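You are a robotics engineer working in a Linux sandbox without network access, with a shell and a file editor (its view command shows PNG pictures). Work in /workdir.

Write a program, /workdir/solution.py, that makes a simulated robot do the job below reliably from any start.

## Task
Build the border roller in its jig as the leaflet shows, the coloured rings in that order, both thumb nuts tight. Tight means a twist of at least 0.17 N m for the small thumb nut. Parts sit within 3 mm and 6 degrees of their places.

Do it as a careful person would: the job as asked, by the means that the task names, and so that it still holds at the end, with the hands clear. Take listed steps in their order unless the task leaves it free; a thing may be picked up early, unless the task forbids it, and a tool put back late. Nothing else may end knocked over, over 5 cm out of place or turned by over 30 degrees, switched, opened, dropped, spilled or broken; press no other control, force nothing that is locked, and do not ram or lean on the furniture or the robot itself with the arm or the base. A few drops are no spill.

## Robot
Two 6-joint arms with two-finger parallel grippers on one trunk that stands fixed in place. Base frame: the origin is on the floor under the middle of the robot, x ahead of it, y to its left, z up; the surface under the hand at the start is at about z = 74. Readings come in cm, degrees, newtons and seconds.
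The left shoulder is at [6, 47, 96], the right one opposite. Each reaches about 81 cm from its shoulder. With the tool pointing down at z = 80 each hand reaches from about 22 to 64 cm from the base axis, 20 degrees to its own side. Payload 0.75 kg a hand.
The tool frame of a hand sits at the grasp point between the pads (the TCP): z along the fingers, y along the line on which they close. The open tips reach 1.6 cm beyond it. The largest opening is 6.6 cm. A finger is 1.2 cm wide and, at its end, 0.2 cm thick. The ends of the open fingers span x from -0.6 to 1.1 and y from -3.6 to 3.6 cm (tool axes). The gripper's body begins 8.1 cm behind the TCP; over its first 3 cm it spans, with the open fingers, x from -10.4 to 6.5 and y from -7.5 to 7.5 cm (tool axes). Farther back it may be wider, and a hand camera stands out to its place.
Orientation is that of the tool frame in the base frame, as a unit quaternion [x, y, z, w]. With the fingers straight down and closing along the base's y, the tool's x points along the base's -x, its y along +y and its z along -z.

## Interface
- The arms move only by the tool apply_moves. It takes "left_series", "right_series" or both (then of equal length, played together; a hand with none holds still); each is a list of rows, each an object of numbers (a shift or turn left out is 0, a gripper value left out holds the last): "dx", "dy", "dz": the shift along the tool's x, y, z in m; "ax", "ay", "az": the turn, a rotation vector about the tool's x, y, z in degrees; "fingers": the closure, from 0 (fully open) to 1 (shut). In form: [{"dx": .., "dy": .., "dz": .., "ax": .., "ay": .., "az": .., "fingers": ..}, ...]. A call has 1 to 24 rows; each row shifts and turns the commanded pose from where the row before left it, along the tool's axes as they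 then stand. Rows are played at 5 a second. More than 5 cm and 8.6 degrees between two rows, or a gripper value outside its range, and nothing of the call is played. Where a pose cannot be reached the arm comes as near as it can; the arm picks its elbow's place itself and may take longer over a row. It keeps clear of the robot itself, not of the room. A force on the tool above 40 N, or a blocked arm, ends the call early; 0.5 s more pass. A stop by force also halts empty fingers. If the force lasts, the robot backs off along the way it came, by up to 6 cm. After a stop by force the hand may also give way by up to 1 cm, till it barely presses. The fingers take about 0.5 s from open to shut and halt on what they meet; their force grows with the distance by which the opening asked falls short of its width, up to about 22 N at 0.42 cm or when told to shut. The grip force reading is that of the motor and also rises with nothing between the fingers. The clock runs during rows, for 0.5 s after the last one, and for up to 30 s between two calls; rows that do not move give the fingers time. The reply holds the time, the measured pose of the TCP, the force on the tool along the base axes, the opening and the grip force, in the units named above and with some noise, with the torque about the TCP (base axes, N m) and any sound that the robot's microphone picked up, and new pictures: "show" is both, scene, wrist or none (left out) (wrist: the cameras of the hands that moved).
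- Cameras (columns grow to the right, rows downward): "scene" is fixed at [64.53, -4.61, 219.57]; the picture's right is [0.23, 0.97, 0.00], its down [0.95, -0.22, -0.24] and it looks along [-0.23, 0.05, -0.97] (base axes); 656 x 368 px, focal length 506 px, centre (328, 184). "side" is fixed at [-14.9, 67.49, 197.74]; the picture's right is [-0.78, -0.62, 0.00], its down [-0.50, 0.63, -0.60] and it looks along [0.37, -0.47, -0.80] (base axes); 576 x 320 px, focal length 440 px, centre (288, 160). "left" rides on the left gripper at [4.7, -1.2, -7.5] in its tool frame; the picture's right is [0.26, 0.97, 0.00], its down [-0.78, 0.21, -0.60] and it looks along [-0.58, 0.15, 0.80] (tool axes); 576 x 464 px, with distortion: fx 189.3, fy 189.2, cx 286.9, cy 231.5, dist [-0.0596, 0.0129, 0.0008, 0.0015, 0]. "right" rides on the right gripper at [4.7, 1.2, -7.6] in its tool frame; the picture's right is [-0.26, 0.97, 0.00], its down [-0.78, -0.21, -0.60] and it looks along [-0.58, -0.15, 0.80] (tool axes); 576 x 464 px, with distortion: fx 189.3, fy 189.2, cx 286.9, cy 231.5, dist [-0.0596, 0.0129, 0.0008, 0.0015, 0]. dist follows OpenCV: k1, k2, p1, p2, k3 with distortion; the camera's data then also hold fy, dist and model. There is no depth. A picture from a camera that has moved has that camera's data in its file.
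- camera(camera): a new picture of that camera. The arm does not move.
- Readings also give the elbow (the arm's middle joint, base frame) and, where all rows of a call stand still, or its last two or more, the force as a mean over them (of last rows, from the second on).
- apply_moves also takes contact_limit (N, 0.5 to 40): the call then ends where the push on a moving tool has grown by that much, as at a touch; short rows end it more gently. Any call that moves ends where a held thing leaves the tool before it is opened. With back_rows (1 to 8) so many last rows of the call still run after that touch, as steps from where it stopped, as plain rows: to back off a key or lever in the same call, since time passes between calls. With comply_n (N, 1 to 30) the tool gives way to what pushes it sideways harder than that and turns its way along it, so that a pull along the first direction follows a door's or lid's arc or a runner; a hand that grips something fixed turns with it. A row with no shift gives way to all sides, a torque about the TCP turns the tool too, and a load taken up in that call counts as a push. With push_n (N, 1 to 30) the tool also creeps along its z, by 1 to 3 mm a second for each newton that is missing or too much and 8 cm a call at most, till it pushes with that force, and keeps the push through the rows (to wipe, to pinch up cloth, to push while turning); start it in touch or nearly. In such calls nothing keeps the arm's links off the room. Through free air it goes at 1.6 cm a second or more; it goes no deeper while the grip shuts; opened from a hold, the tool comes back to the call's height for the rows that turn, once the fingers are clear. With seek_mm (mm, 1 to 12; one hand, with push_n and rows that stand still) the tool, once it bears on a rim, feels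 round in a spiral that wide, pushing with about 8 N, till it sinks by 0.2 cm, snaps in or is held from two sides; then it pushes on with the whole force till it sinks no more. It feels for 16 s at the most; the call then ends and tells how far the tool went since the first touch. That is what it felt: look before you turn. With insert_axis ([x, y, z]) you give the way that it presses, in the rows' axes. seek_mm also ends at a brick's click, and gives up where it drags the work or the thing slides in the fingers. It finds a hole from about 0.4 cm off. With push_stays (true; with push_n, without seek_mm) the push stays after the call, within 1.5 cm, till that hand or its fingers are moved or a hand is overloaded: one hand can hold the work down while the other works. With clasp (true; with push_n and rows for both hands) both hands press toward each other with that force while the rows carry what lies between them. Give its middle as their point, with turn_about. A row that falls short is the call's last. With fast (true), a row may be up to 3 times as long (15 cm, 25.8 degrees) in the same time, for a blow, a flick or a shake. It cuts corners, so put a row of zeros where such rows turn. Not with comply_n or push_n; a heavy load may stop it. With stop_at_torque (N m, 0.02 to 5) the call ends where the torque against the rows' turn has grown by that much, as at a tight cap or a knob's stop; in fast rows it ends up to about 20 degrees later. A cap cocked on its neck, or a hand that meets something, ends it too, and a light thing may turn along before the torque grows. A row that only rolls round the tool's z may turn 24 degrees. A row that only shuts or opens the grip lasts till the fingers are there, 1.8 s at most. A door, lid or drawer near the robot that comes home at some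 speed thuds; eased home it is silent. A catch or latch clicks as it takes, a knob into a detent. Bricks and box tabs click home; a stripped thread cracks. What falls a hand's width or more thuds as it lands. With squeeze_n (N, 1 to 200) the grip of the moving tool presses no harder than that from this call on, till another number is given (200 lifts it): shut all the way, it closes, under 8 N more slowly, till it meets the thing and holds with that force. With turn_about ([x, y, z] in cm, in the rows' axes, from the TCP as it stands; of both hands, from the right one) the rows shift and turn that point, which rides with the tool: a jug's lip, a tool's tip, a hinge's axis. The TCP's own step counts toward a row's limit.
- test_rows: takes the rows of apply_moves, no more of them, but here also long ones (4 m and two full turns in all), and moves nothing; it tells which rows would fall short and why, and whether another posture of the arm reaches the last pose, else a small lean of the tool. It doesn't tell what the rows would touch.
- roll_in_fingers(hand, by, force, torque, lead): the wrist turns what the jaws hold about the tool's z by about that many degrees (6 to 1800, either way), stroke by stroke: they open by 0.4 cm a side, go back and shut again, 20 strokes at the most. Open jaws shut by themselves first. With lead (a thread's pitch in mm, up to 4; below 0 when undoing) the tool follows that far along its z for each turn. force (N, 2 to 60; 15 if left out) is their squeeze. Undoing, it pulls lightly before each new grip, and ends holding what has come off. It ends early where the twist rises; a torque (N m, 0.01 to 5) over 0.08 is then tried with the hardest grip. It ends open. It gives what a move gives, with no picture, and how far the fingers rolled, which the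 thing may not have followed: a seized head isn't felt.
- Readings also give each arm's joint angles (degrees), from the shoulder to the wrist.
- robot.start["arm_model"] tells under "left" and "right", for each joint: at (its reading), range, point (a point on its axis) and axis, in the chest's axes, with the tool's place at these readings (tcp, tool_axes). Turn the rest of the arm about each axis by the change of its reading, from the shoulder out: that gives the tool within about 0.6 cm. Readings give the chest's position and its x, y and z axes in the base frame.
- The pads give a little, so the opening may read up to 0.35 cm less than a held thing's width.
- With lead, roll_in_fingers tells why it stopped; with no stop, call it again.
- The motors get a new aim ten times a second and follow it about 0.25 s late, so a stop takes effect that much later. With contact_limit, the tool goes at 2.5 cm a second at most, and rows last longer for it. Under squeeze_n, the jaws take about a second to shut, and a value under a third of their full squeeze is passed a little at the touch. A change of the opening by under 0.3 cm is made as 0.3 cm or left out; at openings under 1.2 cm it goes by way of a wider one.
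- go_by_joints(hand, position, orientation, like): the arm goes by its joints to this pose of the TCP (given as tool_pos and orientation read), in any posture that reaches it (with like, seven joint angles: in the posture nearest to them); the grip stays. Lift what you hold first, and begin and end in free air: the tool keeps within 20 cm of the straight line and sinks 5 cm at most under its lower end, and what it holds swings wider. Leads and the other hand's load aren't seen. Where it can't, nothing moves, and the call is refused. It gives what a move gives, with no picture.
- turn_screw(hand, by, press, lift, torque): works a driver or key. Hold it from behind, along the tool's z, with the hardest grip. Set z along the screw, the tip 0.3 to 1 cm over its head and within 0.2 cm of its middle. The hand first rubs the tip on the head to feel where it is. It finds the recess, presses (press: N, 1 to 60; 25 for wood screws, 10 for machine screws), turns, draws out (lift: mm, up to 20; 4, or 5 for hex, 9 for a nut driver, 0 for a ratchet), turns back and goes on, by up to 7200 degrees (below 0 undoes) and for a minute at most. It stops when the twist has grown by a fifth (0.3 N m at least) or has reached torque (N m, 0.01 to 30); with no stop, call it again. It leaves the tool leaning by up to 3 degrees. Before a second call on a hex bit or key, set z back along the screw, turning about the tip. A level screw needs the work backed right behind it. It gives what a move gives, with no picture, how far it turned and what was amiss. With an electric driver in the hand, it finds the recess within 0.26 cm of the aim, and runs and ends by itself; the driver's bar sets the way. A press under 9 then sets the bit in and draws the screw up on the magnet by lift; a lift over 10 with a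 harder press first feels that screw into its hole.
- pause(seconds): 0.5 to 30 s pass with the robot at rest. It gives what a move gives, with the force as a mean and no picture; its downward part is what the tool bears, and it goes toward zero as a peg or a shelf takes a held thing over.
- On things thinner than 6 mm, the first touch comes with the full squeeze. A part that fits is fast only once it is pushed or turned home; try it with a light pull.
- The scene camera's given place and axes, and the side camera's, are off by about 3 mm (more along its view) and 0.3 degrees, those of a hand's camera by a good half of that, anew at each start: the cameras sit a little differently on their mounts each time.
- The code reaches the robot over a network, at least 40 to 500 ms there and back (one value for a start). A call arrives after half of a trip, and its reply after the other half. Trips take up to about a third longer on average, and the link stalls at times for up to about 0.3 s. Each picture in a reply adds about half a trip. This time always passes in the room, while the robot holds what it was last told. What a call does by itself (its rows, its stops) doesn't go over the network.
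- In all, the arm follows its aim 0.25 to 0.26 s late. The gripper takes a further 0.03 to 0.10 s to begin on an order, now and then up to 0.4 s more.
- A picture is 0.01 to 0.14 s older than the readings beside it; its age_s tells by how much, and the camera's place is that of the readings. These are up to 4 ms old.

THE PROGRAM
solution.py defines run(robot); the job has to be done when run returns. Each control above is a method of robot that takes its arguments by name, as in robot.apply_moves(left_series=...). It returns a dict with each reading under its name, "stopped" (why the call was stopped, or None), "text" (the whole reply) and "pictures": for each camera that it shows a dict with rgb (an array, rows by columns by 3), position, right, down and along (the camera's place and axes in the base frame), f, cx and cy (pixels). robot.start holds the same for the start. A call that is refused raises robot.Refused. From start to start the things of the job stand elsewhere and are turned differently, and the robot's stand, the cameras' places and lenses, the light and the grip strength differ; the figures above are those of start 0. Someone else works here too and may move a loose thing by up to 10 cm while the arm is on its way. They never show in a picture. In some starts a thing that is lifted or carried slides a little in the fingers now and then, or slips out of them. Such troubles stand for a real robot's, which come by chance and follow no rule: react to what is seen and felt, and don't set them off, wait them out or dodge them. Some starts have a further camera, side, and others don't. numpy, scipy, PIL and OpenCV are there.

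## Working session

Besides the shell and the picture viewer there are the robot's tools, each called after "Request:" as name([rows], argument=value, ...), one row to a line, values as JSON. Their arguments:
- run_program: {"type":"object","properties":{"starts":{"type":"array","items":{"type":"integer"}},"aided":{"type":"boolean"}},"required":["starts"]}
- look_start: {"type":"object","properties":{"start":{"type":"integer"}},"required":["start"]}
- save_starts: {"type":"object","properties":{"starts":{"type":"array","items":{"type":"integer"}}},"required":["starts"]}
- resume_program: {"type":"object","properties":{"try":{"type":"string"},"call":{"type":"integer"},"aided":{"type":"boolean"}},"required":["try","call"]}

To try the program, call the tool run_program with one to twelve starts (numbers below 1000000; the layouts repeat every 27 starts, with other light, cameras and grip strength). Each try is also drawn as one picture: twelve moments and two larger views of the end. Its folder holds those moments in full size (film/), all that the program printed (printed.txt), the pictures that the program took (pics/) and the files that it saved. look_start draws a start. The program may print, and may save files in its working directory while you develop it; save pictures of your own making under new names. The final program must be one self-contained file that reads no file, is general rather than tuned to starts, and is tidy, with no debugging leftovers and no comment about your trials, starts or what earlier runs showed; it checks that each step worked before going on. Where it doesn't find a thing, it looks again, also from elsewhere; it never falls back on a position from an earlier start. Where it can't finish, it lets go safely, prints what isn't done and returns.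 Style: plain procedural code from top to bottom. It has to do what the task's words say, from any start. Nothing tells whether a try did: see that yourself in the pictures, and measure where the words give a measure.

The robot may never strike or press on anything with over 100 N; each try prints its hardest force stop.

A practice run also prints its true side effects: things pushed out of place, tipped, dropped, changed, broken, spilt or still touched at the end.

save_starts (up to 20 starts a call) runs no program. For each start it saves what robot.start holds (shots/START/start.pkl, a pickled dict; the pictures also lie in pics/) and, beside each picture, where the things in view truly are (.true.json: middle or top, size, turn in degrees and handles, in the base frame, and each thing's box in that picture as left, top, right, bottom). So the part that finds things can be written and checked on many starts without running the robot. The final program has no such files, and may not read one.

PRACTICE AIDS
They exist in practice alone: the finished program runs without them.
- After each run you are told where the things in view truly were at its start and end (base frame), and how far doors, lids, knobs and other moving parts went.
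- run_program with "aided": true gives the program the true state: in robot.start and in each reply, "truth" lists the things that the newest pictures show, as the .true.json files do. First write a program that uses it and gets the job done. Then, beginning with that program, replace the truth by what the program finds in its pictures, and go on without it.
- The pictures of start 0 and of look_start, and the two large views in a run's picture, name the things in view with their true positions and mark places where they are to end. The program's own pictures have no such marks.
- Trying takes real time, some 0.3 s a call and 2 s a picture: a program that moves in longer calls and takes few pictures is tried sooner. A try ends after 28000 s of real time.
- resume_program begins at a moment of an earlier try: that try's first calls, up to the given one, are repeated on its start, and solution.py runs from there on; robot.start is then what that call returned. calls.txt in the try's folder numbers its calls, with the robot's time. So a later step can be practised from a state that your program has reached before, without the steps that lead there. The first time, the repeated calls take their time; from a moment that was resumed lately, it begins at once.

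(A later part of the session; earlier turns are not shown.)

```bash
cd /workdir && cat src/x_topple2.py && cat src/x_run.py && cat src/z_dev.py && cat build.sh
```

```text
def topple(kind, rng, edge=False):
    part = loose(kind)[0]
    merit, hand, G = max([(m, h, G) for p in [part] for h in SIDE for m, G in grasps(h, p, (40, 50), obstacles(p))], key=lambda o: o[0], default=(0, None, None))
    if hand is None: merit, hand, G = plan_moving(part, obstacles(part))
    if hand is None: return None
    take(hand, part, G)
    arm = S[hand]; points = obstacles(part)
    pieces = hand_pieces(wide(kind)) + [load_piece(part, arm['grip'])]
    pts = outline(KINDS[kind]['shapes'], np.zeros(3), 0.5)[0]
    for k in range(20000):
        spot = apply(S['board'], [rng.uniform(-14, 14), rng.uniform(-30, 30), 0])
        tilt = rng.uniform(55, 90) if kind == 'core' else rng.uniform(75, 95)
        R = rot(EZ, rng.uniform(0, 360)) @ rot(inv(arm['grip'])[:3, 1], tilt * rng.choice([-1, 1]))
        T = pose(R, spot + (0.8 - (pts @ R.T)[:, 2].min()) * EZ)
        if rate(hand, T @ inv(arm['grip']), 5, pieces, points) > 0.4 and np.linalg.norm(points[:, :2] - spot[:2], axis=1).min() > 4: break
    else:
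        put_down(hand, free_spot(hand, part, G)); return None
    travel(hand, shifted(T, 4 * EZ) @ inv(arm['grip']))
    glide(hand, T @ inv(arm['grip']))
    let_go(hand); lift(hand, 5)
    say('toppled', kind, T[:3, 3], T[:3, 2])
    lose(part)
    return T[:3, 3]


def views_round(place):
    hand = 'left' if place[1] > S['board'][1, 3] + 2 else 'right'
    side, views = SIDE[hand], []
    x, y, _ = apply(inv(S['board']), place)
    for heading in azimuth(hand, place) + np.array([0, -50, 50]):
        views += look_round(hand, [(x - 10 * np.cos(np.radians(heading)), side * (y - 10 * np.sin(np.radians(heading))), side * heading, 0)])
    say('views', [v['n'] for v in views])


def dev_run(robot):
    global work
    def work():
        rng = np.random.default_rng(int(abs(robot.start['left_tool_pos'][0]) * 1000))
        for kind in ('core', 'nut', 'bush'):
            try:
                place = topple(kind, rng)
            except Trouble as t:
                say('trouble', t); free_hands()
            checkpoint(kind)
            for k in range(8):
                try:
                    free_hands()
                    if S['missed'] is not None:
                        place, S['missed'] = S['missed'], None
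                        search(place)
                    down = [p for p in loose() if p['T'][2, 2] < 0.8]
                    if not down: break
                    relocate(down[0])
                except Trouble as t:
                    print('Setback:', t)
        for hand in SIDE: park(hand)
        checkpoint('end')
    _run(Spy(robot))
def dev_run(robot):
    _run(Spy(robot))


# ---- dev
import pickle, time
DEV = {'n': 0, 'log': [], 'truth': None, 'views': [], 'quiet': False, 't0': time.time()}
np.set_printoptions(linewidth=200, suppress=True, precision=2, legacy='1.25')
_out = []
def say(*a):
    _out.append('%4d %4.0f ' % (DEV['n'], DEV.get('last', {}).get('clock', 0)) + ' '.join('%.2f' % x if isinstance(x, float) else str(x) for x in a))
    with open('dev.txt', 'a') as f: f.write(_out[-1] + '\n')
_print = print
def print(*a): say(*a); _print(DEV['n'], *a)
class Enough(Exception): pass
def enough(): raise Enough
class Spy:
    def __init__(self, robot): self.r = robot; self.start = robot.start; self.Refused = robot.Refused
    def __getattr__(self, name):
        f = getattr(self.r, name)
        def call(**kw):
            r = f(**kw); DEV['n'] += 1; DEV['last'] = r
            if r.get('truth'): DEV['truth'] = r['truth']
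            DEV['log'].append((DEV['n'], name, kw, {k: v for k, v in r.items() if k != 'pictures'}))
            extra = [l for l in r['text'].split('\n') if l and not l.startswith(('left_', 'right_', 'chest', 'left j', 'right j', 'clock', 'truth', 'the left tool went', 'the right tool went', 'stops so far'))]
            if extra and name != 'camera': say('   TEXT', str(extra)[:200])
            return r
        return call
def slim(v): return {k: x for k, x in v.items() if k != 'img'}
def state(): return pickle.loads(pickle.dumps({k: v for k, v in S.items() if k != 'robot'}))
def wrap_fn(name, after, before=None):
    f = globals()[name]
    def g(*a, **k):
        if before: before(*a, **k)
        r = f(*a, **k); after(r, *a, **k); return r
    globals()[name] = g
def checkpoint(tag):
    pickle.dump(state(), open('cp_%d.pkl' % DEV['n'], 'wb')); say('CP', tag, 'real %.0f' % (time.time() - DEV['t0']))
def restore(robot, folder, n):
    S.clear(); S.update(pickle.load(open('/workdir/runs/%s/cp_%d.pkl' % (folder, n), 'rb'))); S['robot'] = Spy(robot); DEV['n'] = n
def dump():
    for v in DEV['views']: v['rgb'] = cv2.imencode('.jpg', v['rgb'], [cv2.IMWRITE_JPEG_QUALITY, 98, cv2.IMWRITE_JPEG_SAMPLING_FACTOR, cv2.IMWRITE_JPEG_SAMPLING_FACTOR_444])[1]
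    pickle.dump((state(), DEV['views'], DEV['log']), open('log.pkl', 'wb'))
def rel(hand, goal):
    m = between(goal, held_pose(hand)); h = rot(EZ, -heading_of(tool_pose(hand)))
    return 'f%.2f l%.2f z%.2f t%.1f,%.1f y%.1f' % (*(h @ m[:3]), *(h @ m[3:]))
def _view(v, hand, reply): v['n'] = DEV['n']; DEV['views'].append(dict(slim(v), S=state()))
wrap_fn('hand_view', _view)
for _m in ('peck', 'hook', 'seek'):
    wrap_fn(_m, lambda r, hand, edge, aside, *a, m=_m: say('  ', m, edge, 'OK' if edge - level_of(hand) > 0.42 else 'no', rel(hand, target(hand, edge)), 'hd %.0f' % (heading_of(tool_pose(hand)) - azimuth(hand, tool_pose(hand)[:3, 3]))))
wrap_fn('see_held', lambda r, hand, *a: say('     held', r, between(DEV['g'], S[hand]['grip'])), lambda hand, *a: DEV.update(g=S[hand]['grip']))
wrap_fn('see_work', lambda r, hand, v: say('     work', r, 'moved', between(DEV['f'], S['frame'])[[0, 1, 2, 5]], 'jig', S['jig'][:3, 3]), lambda *a: DEV.update(f=S['frame']))
wrap_fn('see_again', lambda r, part, v: say('     again', r, between(DEV['p'], part['T'])), lambda part, v: DEV.update(p=part['T']))
wrap_fn('find_on_axle', lambda r, part, v: say('     axle', r[1], (inv(S['frame']) @ r[0] - next_seat(part['kind']))[:3, 3]))
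wrap_fn('colour_match', lambda r, *a: say('     colour', r))
wrap_fn('low_corner', lambda r, hand, *a: say('     low', hand, r))
wrap_fn('is_past', lambda r, hand, edge: DEV['p0'] and say('     past', r, edge - level_of(hand), 'tilt', np.degrees(np.arccos(min(held_pose(hand)[2, 2], 1)))), lambda hand, edge: DEV.update(p0=edge - level_of(hand) > 0.42))
wrap_fn('see_nut', lambda r, *a: say('     nut', r))
wrap_fn('swing', lambda r, hand, nut, a, b, **k: a - b > 40 and say('   stroke', hand, a - b, 'twist', float(S[hand]['twist']), 'w', float(S[hand]['width']), between(nut_grasp(nut, b), tool_pose(hand))[:3]))
wrap_fn('feel_twists', lambda r, *a: say('   felt', r[0]))
wrap_fn('plan_drag', lambda r, part: say(' drag', part['kind'], r[0], r[1], part['T'][:3, 3], r[3], r[1] and 'lean %.0f roll %.0f' % (np.degrees(np.arccos(-r[2][2, 2])), np.degrees(np.arctan2(r[2][2, 1], -r[2][2, 0])))))
wrap_fn('put_down', lambda r, hand, T: say(' put down', hand, T[:3, 3]))
wrap_fn('plan_fitting', lambda r, parts: say(' plan', parts[0]['kind'], r[0], r[2], r[1] and r[1]['T'][:3, 3]))
wrap_fn('plan_moving', lambda r, part, points: r[0] < 0.6 and say(' move', part['kind'], r[0], r[1], part['T'][:3, 3]))
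wrap_fn('take', lambda r, hand, part, G: say(' took', S[hand]['width'], DEV['last'].get(hand + '_gripper_force'), between(inv(G), S[hand]['grip'])))
wrap_fn('find_fallen', lambda r, views, kind, place: say(' fallen', kind, r[1], r[0] is not None and (middle_of(kind, r[0]), r[0][:3, 2])))
wrap_fn('fit_fallen', lambda r, views, kind, *a: len(views) == 1 and say('     fit_fallen', kind, r[1], middle_of(kind, r[0]), r[0][:3, 2]))
wrap_fn('fit_loose', lambda r, views, kind, *a: len(views) == 1 and r[1] < 0.45 and say('     fit_loose', kind, r[1], r[0][:3, 3]))
wrap_fn('list_parts', lambda r, views: say(' list', len(views), r, len(S['parts'])))
wrap_fn('next_step', lambda r, n: None, lambda n: (checkpoint(still_to_do()[0]), DEV.get('stop', lambda: 0)()))
_run = run
def run(robot):
    try: dev_run(robot)
    except Enough: pass
    finally: dump(); _print('real %.0f s' % (time.time() - DEV['t0']))
#!/bin/sh
cd /workdir; cat src/[a-k]_*.py src/z_dev.py ${1:-src/x_run.py} > solution.py; python -m py_compile solution.py
```

```bash
cd /workdir && cat src/a_kin.py src/b_edge.py
```

```text
from itertools import chain, takewhile

import numpy as np
import cv2
from scipy.spatial import ConvexHull
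from scipy.spatial.transform import Rotation

EX, EY, EZ = np.eye(3)
SIDE = {'left': 1, 'right': -1}
UPPER_ARM = np.array([5.955, 0.0, 30.0])
FOREARM = 30.0
HAND = 19.99
JOINT_LOW = np.array([-170, -100, 24, -165, 8, -170.0])
JOINT_HIGH = np.array([170, 69.5, 165, 165, 122, 170.0])
S = {}


# ---------------------------------------------------------------- geometry

def rot(axis, degrees):
    return cv2.Rodrigues(np.asarray(axis, float) * np.radians(degrees))[0]


def rotvec(R):
    return np.degrees(Rotation.from_matrix(R).as_rotvec())


def pose(R=np.eye(3), p=(0, 0, 0)):
    T = np.eye(4)
    T[:3, :3], T[:3, 3] = R, p
    return T


def inv(T):
    return np.linalg.inv(T)


def squared(T):
    """The pose T with its axes made exactly square to each other."""
    u, _, vt = np.linalg.svd(T[:3, :3])
    return pose(u @ vt, T[:3, 3])


def apply(T, points):
    return np.asarray(points, float) @ T[:3, :3].T + T[:3, 3]


def shifted(T, by):
    return pose(T[:3, :3], T[:3, 3] + by)


def unit(v):
    return v / np.maximum(np.linalg.norm(v, axis=-1, keepdims=True), 1e-9)


def wrap(angle, period=360.0):
    return (angle + period / 2) % period - period / 2


def leaning(heading, lean):
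    """Tool orientation with level jaws whose fingers lean from straight down toward a heading."""
    return rot(EZ, heading) @ rot(EY, 180 - lean)


def heading_of(T):
    return np.degrees(np.arctan2(-T[0, 1], T[1, 1]))


def like_before(T, before, period):
    """The pose T turned about its own axis, as far as that changes nothing, to be nearest to an earlier one."""
    x = T[:3, :3].T @ before[:3, 0]
    turn = np.degrees(np.arctan2(x[1], x[0]))
    return T @ pose(rot(EZ, turn - wrap(turn, period) if period else turn))


def corners(x, y, z):
    return np.array([(a, b, c) for a in x for b in y for c in z], float)


def shoulder(hand):
    return np.array([6.0, 47.0 * SIDE[hand], 96.0])


def azimuth(hand, place):
    return np.degrees(np.arctan2(place[1] - shoulder(hand)[1], place[0] - shoulder(hand)[0]))


def links(hand, q):
    """Elbow, wrist and tool pose at the joint angles q."""
    s = SIDE[hand]
    R = rot(EZ, -s * q[0]) @ rot(EY, q[1])
    elbow = shoulder(hand) + R @ UPPER_ARM
    R = R @ rot(EY, q[2])
    wrist = elbow + FOREARM * R[:, 2]
    R = R @ rot(EZ, -s * q[3]) @ rot(EY, q[4]) @ rot(EZ, -s * q[5])
    return elbow, wrist, pose(R, wrist + HAND * R[:, 2])


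def fk(hand, q):
    return links(hand, q)[2]


def ik(hand, T):
    """Joint angles (elbow up) for a tool pose, or None beyond the arm's length."""
    s = SIDE[hand]
    w = T[:3, 3] - HAND * T[:3, 2] - shoulder(hand)
    upper = np.linalg.norm(UPPER_ARM)
    crank = np.degrees(np.arctan2(UPPER_ARM[0], UPPER_ARM[2]))
    c = (w @ w - upper ** 2 - FOREARM ** 2) / (2 * upper * FOREARM)
    if abs(c) > 1:
        return None
    bend = np.arccos(c)
    heading = np.degrees(np.arctan2(w[1], w[0]))
    q1 = np.degrees(np.arctan2(np.hypot(w[0], w[1]), w[2]) - np.arctan2(FOREARM * np.sin(bend), upper + FOREARM * c)) - crank
    q2 = np.degrees(bend) + crank
    M = (rot(EZ, heading) @ rot(EY, q1 + q2)).T @ T[:3, :3]
    q3, q4, q5 = np.degrees([np.arctan2(M[1, 2], M[0, 2]), np.arccos(np.clip(M[2, 2], -1, 1)), np.arctan2(M[2, 1], -M[2, 0])])
    return np.array([-s * heading, q1, q2, -s * q3, q4, -s * q5])


def read_joints(hand, reply):
    """Joint angles that fit all the readings of an arm, finer than the rounded angles alone."""
    q0 = np.delete(np.array(reply[hand + '_joint angles'], float), 2)
    R = Rotation.from_quat(reply[hand + '_orientation']).as_matrix()

    def misfit(q):
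        elbow, _, T = links(hand, q)
        return np.concatenate([(q - q0) / 0.035, (T[:3, 3] - reply[hand + '_tool_pos']) / 0.007,
                               (elbow - reply[hand + '_elbow']) / 0.012, rotvec(T[:3, :3] @ R.T) / 0.07])
    r = misfit(q0)
    J = np.stack([(misfit(q0 + 0.01 * e) - r) / 0.01 for e in np.eye(6)], 1)
    return q0 - np.linalg.lstsq(J, r, rcond=None)[0]


# ---------------------------------------------------------------- cameras

def camera_pose(picture):
    return squared(pose(np.stack([picture['right'], picture['down'], picture['along']], 1), picture['position']))


def to_pixels(view, c):
    """Pixels of points given in the camera's axes."""
    z = np.maximum(c[..., 2], 0.05)
    x, y = c[..., 0] / z, c[..., 1] / z
    k1, k2, p1, p2, k3 = view['dist']
    r = np.minimum(x * x + y * y, 9.0)
    g = 1 + r * (k1 + r * (k2 + r * k3))
    x, y = x * g + 2 * p1 * x * y + p2 * (r + 2 * x * x), y * g + p1 * (r + 2 * y * y) + 2 * p2 * x * y
    return np.stack([x * view['K'][0, 0] + view['K'][0, 2], y * view['K'][1, 1] + view['K'][1, 2]], -1)


def project(view, points):
    return to_pixels(view, apply(inv(view['T']), points))


def in_picture(view, c, margin=4):
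    uv = to_pixels(view, c)
    h, w = view['rgb'].shape[:2]
    inside = (uv[..., 0] > margin) & (uv[..., 0] < w - 1 - margin) & (uv[..., 1] > margin) & (uv[..., 1] < h - 1 - margin)
    return inside & (c[..., 2] > 1) & (np.hypot(c[..., 0], c[..., 1]) < 2.2 * c[..., 2])


def make_view(picture, T):
    K = np.array([[picture['f'], 0, picture['cx']], [0, picture.get('fy', picture['f']), picture['cy']], [0, 0, 1.0]])
    rgb = np.asarray(picture['rgb'])[..., :3]
    return {'rgb': rgb, 'img': cv2.GaussianBlur(rgb.astype(np.float32), (0, 0), 0.6), 'K': K, 'T': T,
            'dist': np.array(picture.get('dist', np.zeros(5)), float), 'fingers': []}


# ---------------------------------------------------------------- shapes and their edges

def box(x, y, z, hole=False):
    """An upright box from its ranges in x, y and z."""
    r = np.array([x, y, z], float)
    return {'round': False, 'hole': hole, 'centre': r.mean(1), 'half': (r[:, 1] - r[:, 0]) / 2}


def cylinder(radius, z, at=(0, 0), hole=False):
    return {'round': True, 'hole': hole, 'centre': np.array([at[0], at[1], (z[0] + z[1]) / 2]),
            'half': np.array([radius, radius, (z[1] - z[0]) / 2])}


def crossing(shape, start, way, grow):
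    """From where to where the lines start + t * way run inside a shape that is grown by a margin."""
    o, half = start - shape['centre'], shape['half'] + grow
    way = np.where(np.abs(way) < 1e-9, 1e-9, way)
    a, b = (-half - o) / way, (half - o) / way
    t0, t1 = np.minimum(a, b), np.maximum(a, b)
    if not shape['round']:
        return t0.max(1), t1.min(1)
    A, B = (way[:, :2] ** 2).sum(1), (o[:, :2] * way[:, :2]).sum(1)
    disc = B * B - A * ((o[:, :2] ** 2).sum(1) - half[0] ** 2)
    root = np.sqrt(np.maximum(disc, 0))
    return np.maximum((-B - root) / A, t0[:, 2]), np.where(disc > 0, np.minimum((-B + root) / A, t1[:, 2]), -1e9)


def blocked(shapes, points, eye, grow):
    """Which lines of sight from points to the eye a body hides; all in the body's axes."""
    way = eye - points
    holes = [crossing(s, points, way, 0.02) for s in shapes if s['hole']] if grow < 0 else []
    hidden = np.zeros(len(points), bool)
    for shape in shapes:
        if not shape['hole']:
            t0, t1 = crossing(shape, points, way, grow)
            t0, t1 = np.maximum(t0, 0), np.minimum(t1, 1)
            hit = t1 > t0
            for h0, h1 in holes:
                hit &= ~((h0 <= t0) & (h1 >= t1))
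            hidden |= hit
    return hidden


def behind_fingers(view, c):
    """Which points, given in the camera's axes, the fingers of its hand hide."""
    hidden = np.zeros(len(c), bool)
    for planes in view['fingers']:
        slope = c @ planes[:, :3].T
        t = -planes[:, 3] / np.where(np.abs(slope) < 1e-9, 1e-9, slope)
        hidden |= np.where(slope < 0, t, 0).max(1) < np.where(slope > 0, t, 1).min(1).clip(max=1)
    return hidden


def outline(shapes, eye, spacing):
    """Points and directions along all edges of a body as an eye would meet them."""
    points, ways = [], []

    def line(a, b):
        length = np.linalg.norm(b - a)
        end = min(0.3, 0.8 * spacing / length)
        t = np.linspace(end, 1 - end, int(np.clip(length / spacing, 1, 60)))
        points.append(a + t[:, None] * (b - a))
        ways.append(np.tile((b - a) / length, (len(t), 1)))
    for shape in shapes:
        c, h = shape['centre'], shape['half']
        if shape['round']:
            a = np.linspace(0, 2 * np.pi, int(np.clip(2 * np.pi * h[0] / spacing, 10, 90)), endpoint=False)
            for z in (-h[2], h[2]):
                points.append(c + np.c_[h[0] * np.cos(a), h[0] * np.sin(a), np.full(len(a), z)])
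                ways.append(np.c_[-np.sin(a), np.cos(a), 0 * a])
            d = (eye - c)[:2]
            if not shape['hole'] and np.linalg.norm(d) > 1.05 * h[0]:
                for a in np.arctan2(d[1], d[0]) + np.array([-1, 1]) * np.arccos(h[0] / np.linalg.norm(d)):
                    rim = c + h[0] * np.array([np.cos(a), np.sin(a), 0])
                    line(rim - h[2] * EZ, rim + h[2] * EZ)
        else:
            for k in range(3):
                for a, b in ((1, 1), (1, -1), (-1, 1), (-1, -1)):
                    middle = c + np.roll([0, a, b], k) * h
                    line(middle - h * np.eye(3)[k], middle + h * np.eye(3)[k])
    return np.concatenate(points), np.concatenate(ways)


def visible_edges(view, shapes, Z, others=(), pixels=3.0):
    """Edge points of a body at the pose Z in the camera's axes that the camera sees: points, pixels, normals."""
    eye = inv(Z)[:3, 3]
    nearest = min(np.linalg.norm(eye - s['centre']) for s in shapes)
    points, ways = outline(shapes, eye, pixels * nearest / view['K'][0, 0])
    c = apply(Z, points)
    seen = in_picture(view, c) & ~blocked(shapes, points, eye, -0.015) & ~behind_fingers(view, c)
    for other, at in others:
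        back = inv(at)
        seen &= ~blocked(other, apply(back, c), back[:3, 3], -0.015)
    points, ways, c = points[seen], ways[seen], c[seen]
    uv = to_pixels(view, c)
    along = unit(to_pixels(view, c + 0.01 * ways @ Z[:3, :3].T) - uv)
    return points, uv, along[:, ::-1] * [1, -1]


def contrast_profiles(view, uv, normals, reach):
    """Strength of the colour step across each edge point, at offsets of half a pixel."""
    offsets = np.arange(-reach - 1, reach + 1.01, 0.5)
    along = normals[:, ::-1] * [1, -1]
    colour = 0
    for t in (-1, 0, 1):
        at = (uv[:, None] + offsets[None, :, None] * normals[:, None] + t * along[:, None]).astype(np.float32)
        colour = colour + cv2.remap(view['img'], at[..., 0], at[..., 1], cv2.INTER_CUBIC, borderMode=cv2.BORDER_REPLICATE) / 3
    step = colour[:, 2:] - colour[:, :-2]
    grey = step.mean(-1, keepdims=True)
    return offsets[1:-1], np.linalg.norm(grey + 2 * (step - grey), axis=-1)


def find_edges(view, uv, normals, reach):
    """Offset of the likeliest edge along each normal, and how far it can be trusted."""
    offsets, strength = contrast_profiles(view, uv, normals, reach)
    peak = (strength[:, 1:-1] >= strength[:, :-2]) & (strength[:, 1:-1] > strength[:, 2:])
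    merit = np.sqrt(strength[:, 1:-1]) * np.exp(-0.5 * (offsets[1:-1] / (0.7 * reach)) ** 2) * peak
    i, k = np.argmax(merit, 1) + 1, np.arange(len(uv))
    a, b, c = strength[k, i - 1], strength[k, i], strength[k, i + 1]
    offset = offsets[i] + 0.5 * np.clip(0.5 * (a - c) / np.minimum(a - 2 * b + c, -1e-6), -1, 1)
    gap = uv[None] - uv[:, None]
    across = np.abs(np.einsum('ijk,ik->ij', gap, normals))
    beside = np.abs(np.einsum('ijk,ik->ij', gap, normals[:, ::-1] * [1, -1]))
    crowded = ((across > 0.7) & (across < 2.8) & (beside < 2.0) & (np.abs(normals @ normals.T) > 0.8)).any(1)
    return offset, peak.any(1) * b ** 2 / (b ** 2 + 25) * np.where(crowded, 0.08, 1.0)
```

```bash
cd /workdir && cat src/c_see.py
```

```text
# ---------------------------------------------------------------- the things of the job

def wheel(radius, height, tone, count):
    shapes = [cylinder(radius, (0, height)), box((-1.03, 1.03), (-1.03, 1.03), (0, height), hole=True)]
    return {'shapes': shapes, 'radius': radius, 'height': height, 'hole': 1.3, 'width': 2 * radius, 'period': 90, 'tone': tone, 'count': count}


def collar(radius, height, bore, tone):
    shapes = [cylinder(radius, (0, height)), cylinder(bore, (0, height), hole=True)]
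    return {'shapes': shapes, 'radius': radius, 'height': height, 'hole': bore, 'width': 2 * radius, 'period': 0, 'tone': tone, 'count': 2}


# A tone is the darkest and the brightest level, red over green, blue over green and the spread of these two,
# all as logarithms and measured against the wood of the board.
STEEL = (-0.7, 0.8, -0.12, 0.22, 0.10)
KINDS = {
    'bush': collar(1.1, 0.8, 0.525, (0.05, 1.5, -0.14, 0.23, 0.11)),
    'black ring': wheel(2.65, 0.8, (-2.2, -0.6, -0.12, 0.23, 0.12), 2),
    'red ring': wheel(2.6, 1.0, (-2.5, 0.0, 0.80, 0.10, 0.28), 2),
    'yellow ring': wheel(2.6, 1.0, (-0.9, 0.8, 0.04, -0.75, 0.22), 2),
    'green ring': wheel(2.6, 1.6, (-2.0, 0.2, -0.58, -0.25, 0.20), 1),
    'core': {'shapes': [cylinder(2.2, (0, 0.5)), box((-1, 1), (-1, 1), (0.5, 8.5)), cylinder(0.525, (0, 8.5), hole=True)],
             'radius': 2.2, 'height': 0.5, 'hole': 0.0, 'width': 2.0, 'period': 90, 'tone': STEEL, 'count': 1},
    'end disc': wheel(2.2, 0.8, STEEL, 1),
    'side plate': {'shapes': [box((-1.5, 1.5), (-3.8, 3.8), (0, 0.6))] + [cylinder(0.355, (0, 0.6), (0, y), hole=True) for y in (-2.37, 2.37)],
                   'radius': 1.7, 'height': 0.6, 'hole': 0.0, 'width': 3.0, 'period': 180, 'tone': (-1.8, 0.2, -0.55, 0.60, 0.17), 'count': 1},
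    'nut': dict(collar(1.18, 1.4, 0.31, (-1.2, 1.0, 0.06, -0.50, 0.18)),
                shapes=[cylinder(1.18, (0.4, 1.4)), cylinder(0.6, (0, 0.4)), cylinder(0.31, (0, 1.4), hole=True)]),
}
FALLEN_TILTS = {'core': (20, 35, 55, 75, 98), 'nut': (90,), 'bush': (90,)}
# The board and its jig, from the middle of the board's top; the frame, from the foot of its axle.
BOARD_HALF = np.array([16.0, 40.0])
BOARD_THICK = 0.9
BOARD = [box((-16, 16), (-40, 40), (-BOARD_THICK, 0))]
JIG = [box((-0.07, 1.96), (-3.6, 0.57), (0, 3.17)), box((5.04, 7.07), (-3.6, 0.57), (0, 3.17)),
       box((1.96, 5.04), (-3.6, -1.9), (0, 3.17)), box((1.32, 5.68), (5.78, 6.78), (0, 0.52))]
FRAME_IN_JIG = pose(p=(3.5, 4.2, 0.0))
PLATE_REST = 0.8
BASE = 0.58
SHOULDER = 10.8
THREAD_TOP = 13.1
STUD = (0, -4.75)
FRAME = [box((-1.49, 1.49), (-5.99, -3.52), (0, SHOULDER)), box((-1.49, 1.49), (-3.52, 1.5), (0, BASE)), cylinder(0.495, (BASE, SHOULDER)),
         cylinder(0.28, (SHOULDER, THREAD_TOP)), cylinder(0.28, (SHOULDER, THREAD_TOP), STUD)]
HANDLE = [box((-x, x), (-17, -6), (5.9 - z, 5.9 + z)) for x, z in ((1.15, 0.5), (0.5, 1.15))]


def resting(kind, xy, yaw, tipped=False):
    """Pose of a part that lies at a place: on the board, on the table, or tipped over the board's edge."""
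    local = apply(inv(S['board']), [xy[0], xy[1], 0])[:2]
    k = int(np.argmax(np.abs(local) - BOARD_HALF))
    beyond, radius = abs(local[k]) - BOARD_HALF[k], KINDS[kind]['radius']
    R, z = rot(EZ, yaw), S['board'][2, 3] - BOARD_THICK * (beyond > 0)
    if tipped:
        slope = min(BOARD_THICK / (radius + max(beyond, 0.15)), 0.8)
        R = rot(np.cross(EZ, S['board'][:3, k] * np.sign(local[k])), np.degrees(np.arcsin(slope))) @ R
        z = S['board'][2, 3] - BOARD_THICK + radius * slope
    return pose(R, (xy[0], xy[1], z))


def overhang(xy):
    return np.max(np.abs(apply(inv(S['board']), [xy[0], xy[1], 0])[:2]) - BOARD_HALF)


def heights_over_board(points):
    """How far points are above the board or, beside it, above the table."""
    local = apply(inv(S['board']), points)
    return local[:, 2] + BOARD_THICK * (np.abs(local[:, :2]) > BOARD_HALF + 0.1).any(1)


def fitted(kind=None):
    return [p for p in S['parts'] if p['state'] == 'fitted' and kind in (None, p['kind'])]


def loose(kind=None):
    return [p for p in S['parts'] if p['state'] == 'loose' and kind in (None, p['kind'])]


def unclaimed(T):
    return all(np.linalg.norm(p['T'][:2, 3] - T[:2, 3]) > 2 for p in loose())


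def bodies(but=None):
    """Shapes and poses of everything on the board that may hide or hinder."""
    return ([(JIG, S['jig']), (FRAME + HANDLE, S['frame'])]
            + [(KINDS[p['kind']]['shapes'], p['T']) for p in loose() + fitted() if p is not but])


# ---------------------------------------------------------------- fitting shapes to pictures

def nudged(T, step):
    return pose(rot(step[3:], 1) @ T[:3, :3], T[:3, 3] + step[:3])


def between(A, B):
    return np.r_[B[:3, 3] - A[:3, 3], rotvec(B[:3, :3] @ A[:3, :3].T)]


def slopes(view, points, uv, normals, centre):
    """Pixels by which edge points move along their normals as their body shifts and turns about a centre."""
    slope = np.stack([((project(view, points + 0.01 * e) - uv) * normals).sum(1) / 0.01 for e in np.eye(3)], 1)
    return np.c_[slope, np.radians(np.cross(points - centre, slope))]


def edges_of(view, shapes, T, others):
    back = inv(view['T'])
    near = [(s, back @ at) for s, at in others if s is not shapes]
    points, uv, normals = visible_edges(view, shapes, back @ T, near)
    return apply(T, points), uv, normals


def edge_misfits(view, shapes, T, others, reach):
    points, uv, normals = edges_of(view, shapes, T, others)
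    if len(uv) < 4:
        return np.zeros((0, 6)), np.zeros(0), np.zeros(0)
    return (slopes(view, points, uv, normals, T[:3, 3]),) + find_edges(view, uv, normals, reach)


def robust_step(J, offset, weight, gone, spread, reach):
    """The step that best closes the offsets, with outliers played down and a pull back to the first guess."""
    step = np.zeros(J.shape[1])
    for scale in (1.0, 0.6, 0.4, 0.25, 0.25, 0.25):
        w = 2 * weight / (1 + ((offset - J @ step) / (scale * reach)) ** 2)
        step = np.linalg.solve(J.T * w @ J + np.diag(1 / spread ** 2), J.T @ (w * offset) - gone / spread ** 2)
    return step


def fit(views, shapes, T, spread, others=(), reaches=(4, 3, 2, 2), guess=None):
    """Pose of a body fitted to its edges, and the share of those edges that were found."""
    guess, match = T if guess is None else guess, 0.0
    for reach in reaches:
        J, offset, weight = map(np.concatenate, zip(*[edge_misfits(view, shapes, T, others, reach) for view in views]))
        step = robust_step(J, offset, weight, between(guess, T), np.array(spread, float), reach)
        T = nudged(T, step)
        match = (weight * np.exp(-0.5 * ((offset - J @ step) / 0.6) ** 2)).sum() / (len(weight) + 8)
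    return T, match


def shift_scores(view, shapes, T, steps, others):
    """How many of a body's edge points each of many small steps lays on edges of a picture, and out of how many."""
    points, uv, normals = edges_of(view, shapes, T, others)
    if not len(uv):
        return np.zeros(len(steps)), 0
    moves = steps @ slopes(view, points, uv, normals, T[:3, 3]).T
    offsets, strength = contrast_profiles(view, uv, normals, int(np.clip(np.abs(moves).max(), 4, 25)) + 1)
    merit = strength / (strength + 12)
    merit = merit - merit.mean(1, keepdims=True)
    at = np.clip(np.rint((moves - offsets[0]) * 2).astype(int), 0, len(offsets) - 1)
    return merit[np.arange(len(uv)), at].sum(1), len(uv)


def best_shift(views, shapes, starts, steps, others=()):
    """The pose, out of some starts and many small steps from each, that lays a body best on the pictures' edges."""
    best = (-1.0, None)
    for T in starts:
        total, count = map(sum, zip(*[shift_scores(view, shapes, T, steps, others) for view in views]))
        best = max(best, (total.max() / (count + 8), nudged(T, steps[np.argmax(total)])), key=lambda b: b[0])
    return best[1]


def shifts(reach, step, heights=(0,)):
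    span = np.arange(-reach, reach + step / 2, step)
    return np.array([(x, y, z, 0, 0, 0) for x in span for y in span for z in heights], float)


def fit_loose(views, kind, xy, others, reach=0.6):
    """Pose of a loose part that lies near a place, however it is turned, and how well it matches."""
    info, beyond, fits = KINDS[kind], overhang(xy), []
    for tipped in [False] + [True] * bool(-0.6 < beyond < info['radius']):
        starts = [resting(kind, xy, yaw, tipped) for yaw in np.arange(0, max(info['period'], 1), 10)]
        heights = (0, PLATE_REST) if kind == 'side plate' else (0, BOARD_THICK * np.sign(beyond)) if abs(beyond) < 0.6 and not tipped else (0,)
        T = best_shift(views, info['shapes'], starts, shifts(reach, 0.1, heights), others)
        tilt = 4.0 if tipped else 0.3
        fits.append(fit(views, info['shapes'], T, (0.5, 0.5, 0.15, tilt, tilt, 10), others, (3, 2, 2)))
    return max(fits, key=lambda f: f[1] + 0.2 * f[0][2, 2])


def edge_maps(view):
    """How much each pixel stands out as an edge, for eight directions of the edge's normal."""
    grey = view['img'].mean(-1, keepdims=True)
    gx, gy = [cv2.Sobel(2 * view['img'] - grey, cv2.CV_32F, dx, 1 - dx) / 8 for dx in (1, 0)]
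    steps = np.array([np.linalg.norm(gx * np.cos(a) + gy * np.sin(a), axis=-1) for a in np.arange(8) * np.pi / 8], np.float32)
    merits = steps / (steps + np.roll(steps, 4, 0) + 12)
    return np.array([cv2.GaussianBlur(merit, (0, 0), 0.8) - cv2.GaussianBlur(merit, (0, 0), 4) for merit in merits])


def sweep_scores(view, maps, shapes, T, steps, others):
    """Like shift_scores, but coarser and for long level steps."""
    points, uv, normals = edges_of(view, shapes, T, others)
    moves = np.stack([(project(view, points + 0.1 * e) - uv) / 0.1 for e in (EX, EY)])
    at = np.clip(np.rint(uv + np.tensordot(steps[:, :2], moves, 1)).astype(int), 0, np.array(maps.shape[:0:-1]) - 1)
    turn = np.rint(np.arctan2(normals[:, 1], normals[:, 0]) * 8 / np.pi).astype(int) % 8
    return maps[turn, at[..., 1], at[..., 0]].sum(1), len(uv)


def middle_of(kind, T):
    return apply(T, max(shape['centre'][2] + shape['half'][2] for shape in KINDS[kind]['shapes']) / 2 * EZ)


def fallen(T):
    return T[2, 2] < 0.6


def lying(kind, xy, heading, tilt):
    """Pose of a part that has fallen toward a heading and has its middle at a place."""
    T = pose(rot(EZ, heading) @ rot(EY, tilt))
    T = shifted(T, np.r_[xy, 0] - middle_of(kind, T))
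    return shifted(T, -heights_over_board(apply(T, outline(KINDS[kind]['shapes'], np.zeros(3), 0.5)[0])).min() * EZ)


def weakest_match(view, shapes, T, others):
    """The share of a body's edges that is found at a pose, among those that run in the worst direction for it."""
    _, uv, normals = edges_of(view, shapes, T, others)
    if len(uv) < 4:
        return 0.0
    offset, weight = find_edges(view, uv, normals, 2)
    facing = np.cos(np.arctan2(normals[:, 1], normals[:, 0]) - np.arange(6)[:, None] * np.pi / 6) ** 4
    return (facing @ (weight * np.exp(-0.5 * (offset / 0.8) ** 2)) / (facing.sum(1) + 2)).min()


def fit_fallen(views, kind, xy, others, known=()):
    """Pose of a part that lies on its side or leans on something near a place, and how well it matches."""
    shapes, long, maps, found = KINDS[kind]['shapes'], kind == 'core', [edge_maps(view) for view in views], []
    steps = shifts(3.6, 0.2) if long else shifts(1.2, 0.1)
    for T in [*known] + [lying(kind, xy, heading, tilt) for tilt in FALLEN_TILTS.get(kind, (25, 90)) for heading in range(0, 360, 10)]:
        total, count = map(sum, zip(*[sweep_scores(view, m, shapes, T, steps, others) for view, m in zip(views, maps)]))
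        found.append((total.max() / (count + 20), shifted(T, steps[np.argmax(total), :3])))
    starts = [*known] + [T for _, T in sorted(found, key=lambda f: -f[0])[:10]]
    fits = [fit(views, shapes, T, (0.5, 0.5, 0.2, 6, 6, 8), others) for T in starts]
    fits = [(T, min(match, 1.6 * np.mean([weakest_match(view, shapes, T, others) for view in views]))) for T, match in fits]
    return max(fits, key=lambda f: f[1] + 0.02 * sum(f[0][:3, 2] @ T[:3, 2] for T in known))


# ---------------------------------------------------------------- finding things by their colour

def sample(view, points):
    """Logarithms of the colours at points, and which of the points the camera sees past its fingers."""
    c = apply(inv(view['T']), points.reshape(-1, 3))
    seen = in_picture(view, c, 1)
    seen[seen] = ~behind_fingers(view, c[seen])
    uv = to_pixels(view, c).reshape(points.shape[:2] + (2,)).astype(np.float32)
    return np.log(cv2.remap(view['img'], uv[..., 0], uv[..., 1], cv2.INTER_LINEAR) + 3), seen.reshape(points.shape[:2])


def lattice(T, half, step):
    x, y = np.meshgrid(np.arange(-half[0], half[0] + 1e-6, step), np.arange(-half[1], half[1] + 1e-6, step), indexing='ij')
    return apply(T, np.stack([x, y, 0 * x], -1))


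def wood_colour(view):
    colour, seen = sample(view, lattice(S['board'], BOARD_HALF - 2, 1.0))
    colour = colour[seen] if seen.any() else colour.reshape(-1, 3)
    return np.median(colour[colour[:, 0] >= np.percentile(colour[:, 0], 40)], 0)


def likeness(colour, tone):
    dark, bright, red, blue, spread = tone
    level = colour[..., 1]
    hue = ((colour[..., 0] - level - red) ** 2 + (colour[..., 2] - level - blue) ** 2) / spread ** 2
    return np.exp(-0.5 * (hue + ((level - np.clip(level, dark, bright)) / 0.15) ** 2))


def find_board(view, table):
    """Pose of the board: the rectangle of its size that is warmest in colour against its surroundings."""
    step, band = 0.4, 4
    inner = np.ones(np.rint(2 * BOARD_HALF / step).astype(int), np.float32)
    inner[band:-band, band:-band] = 0
    pattern = np.pad(inner, band, constant_values=-inner.sum() / (2 * band * (sum(inner.shape) + 2 * band)))
    best = (0, None)
    for yaw in np.arange(-30, 30.1, 0.5):
        points = lattice(pose(rot(EZ, yaw), (46, 0, table + BOARD_THICK)), (40, 70), step)
        colour, seen = sample(view, points)
        warmth = seen * np.clip((np.exp(colour[..., 0]) - np.exp(colour[..., 2])) / 45, 0, 1)
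        score = cv2.matchTemplate(warmth.astype(np.float32), pattern, cv2.TM_CCORR) / inner.sum()
        i, j = np.unravel_index(np.argmax(score), score.shape)
        if score[i, j] > best[0]:
            best = (score[i, j], pose(rot(EZ, yaw), (points[i, j] + points[i + len(pattern) - 1, j + pattern.shape[1] - 1]) / 2))
    return best[1] if best[0] > 0.25 else None


def colour_spots(views, kind):
    """Places, best first, where the pictures show a patch of a part's colour and size."""
    info, step = KINDS[kind], 0.25
    points = lattice(S['board'], BOARD_HALF + 13, step)
    off_board = (np.abs(apply(inv(S['board']), points)[..., :2]) > BOARD_HALF + 0.5).any(-1)
    points[..., 2] += 0.8 * info['height'] + PLATE_REST * (kind == 'side plate') - BOARD_THICK * off_board
    r = np.linalg.norm(lattice(np.eye(4), (5.5, 5.5), step), axis=-1)
    gap = 4.0 if kind == 'side plate' else info['radius'] + 0.45
    inside = ((r > info['hole']) & (r < info['radius'] - 0.1)).astype(np.float32)
    around = ((r > gap) & (r < gap + 0.9)).astype(np.float32)
    total, count = 0, 1e-3
    for view in views:
        colour, seen = sample(view, points)
        eye = view['T'][:3, 3]
        stack = [cylinder(2.7, (0, max(p['seat'][2, 3] for p in fitted()) + 1))] if fitted('core') else []
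        seen[seen] = ~blocked(FRAME + HANDLE + stack, apply(inv(S['frame']), points[seen]), apply(inv(S['frame']), eye), 0.25)
        like, seen = (likeness(colour - wood_colour(view), info['tone']) * seen).astype(np.float32), seen.astype(np.float32)
        means = [cv2.filter2D(like, -1, k) / (cv2.filter2D(seen, -1, k) + 1) for k in (inside, around)]
        ray = eye - points
        sharpness = np.minimum(view['K'][0, 0] * ray[..., 2] / (ray ** 2).sum(-1) / 5, 1.5) * unit(ray)[..., 2]
        weight = sharpness ** 2 * np.clip(cv2.filter2D(seen, -1, inside / inside.sum()) * 2 - 1, 0, 1)
        total, count = total + weight * (means[0] - means[1]), count + weight
    score, spots = total / (count + 0.05), []
    score[(np.abs(apply(inv(S['frame']), points)[..., :2] - (0, -2.2)) < (2.5, 5)).all(-1)] = 0
    while len(spots) < 7 and score.max() > 0.1:
        at = points.reshape(-1, 3)[np.argmax(score)]
        spots.append((at[:2], score.max()))
        score[np.linalg.norm(points - at, axis=-1) < gap + 1] = 0
    return spots


def closest_views(views, xy):
    at = np.r_[xy, S['board'][2, 3]]
    return sorted((v for v in views if sample(v, at[None, None])[1][0, 0]), key=lambda v: np.linalg.norm(v['T'][:3, 3] - at))[:3]


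def find_parts(views, kind, others):
    """Poses of the likely parts of a kind with their merit, judged by colour and by edges."""
    found = []
    for xy, colour in colour_spots(views, kind):
        if closest_views(views, xy):
            T, match = fit_loose(closest_views(views, xy), kind, xy, others, 1.5 if kind in ('core', 'side plate') else 0.6)
            found.append((T, np.sqrt(colour) * match))
    return found


def find_fallen(views, kind, place):
    """The likeliest pose of a part that has fallen over on the board or close to it, with its merit."""
    spots = [xy for xy, colour in colour_spots(views, kind) if colour > 0.25]
    spots += list(lattice(pose(p=place), (7, 7), 7).reshape(-1, 3)[:, :2]) * (kind == 'core')
    fits = [fit_fallen(closest_views(views, xy), kind, xy, bodies()) for xy in spots if overhang(xy) < 7 and closest_views(views, xy)]
    return max((f for f in fits if overhang(f[0][:2, 3]) < 4 and unclaimed(f[0])), key=lambda f: f[1], default=(None, 0.0))


def colour_match(view, kind, T, others):
    """How well the top of a part at a pose shows the part's colour."""
    info = KINDS[kind]
    points = lattice(pose(p=info['height'] * EZ), (3, 3), 0.12).reshape(-1, 3)
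    r = np.linalg.norm(points[:, :2], axis=1)
    points = apply(T, points[(r > info['hole'] + 0.2) & (r < info['radius'] - 0.15)])
    colour, seen = sample(view, points[None])
    for shapes, at in others:
        seen &= ~blocked(shapes, apply(inv(at), points), apply(inv(at), view['T'][:3, 3]), 0.05)
    return (likeness(colour - wood_colour(view), info['tone']) * seen).sum() / (seen.sum() + 1)
```

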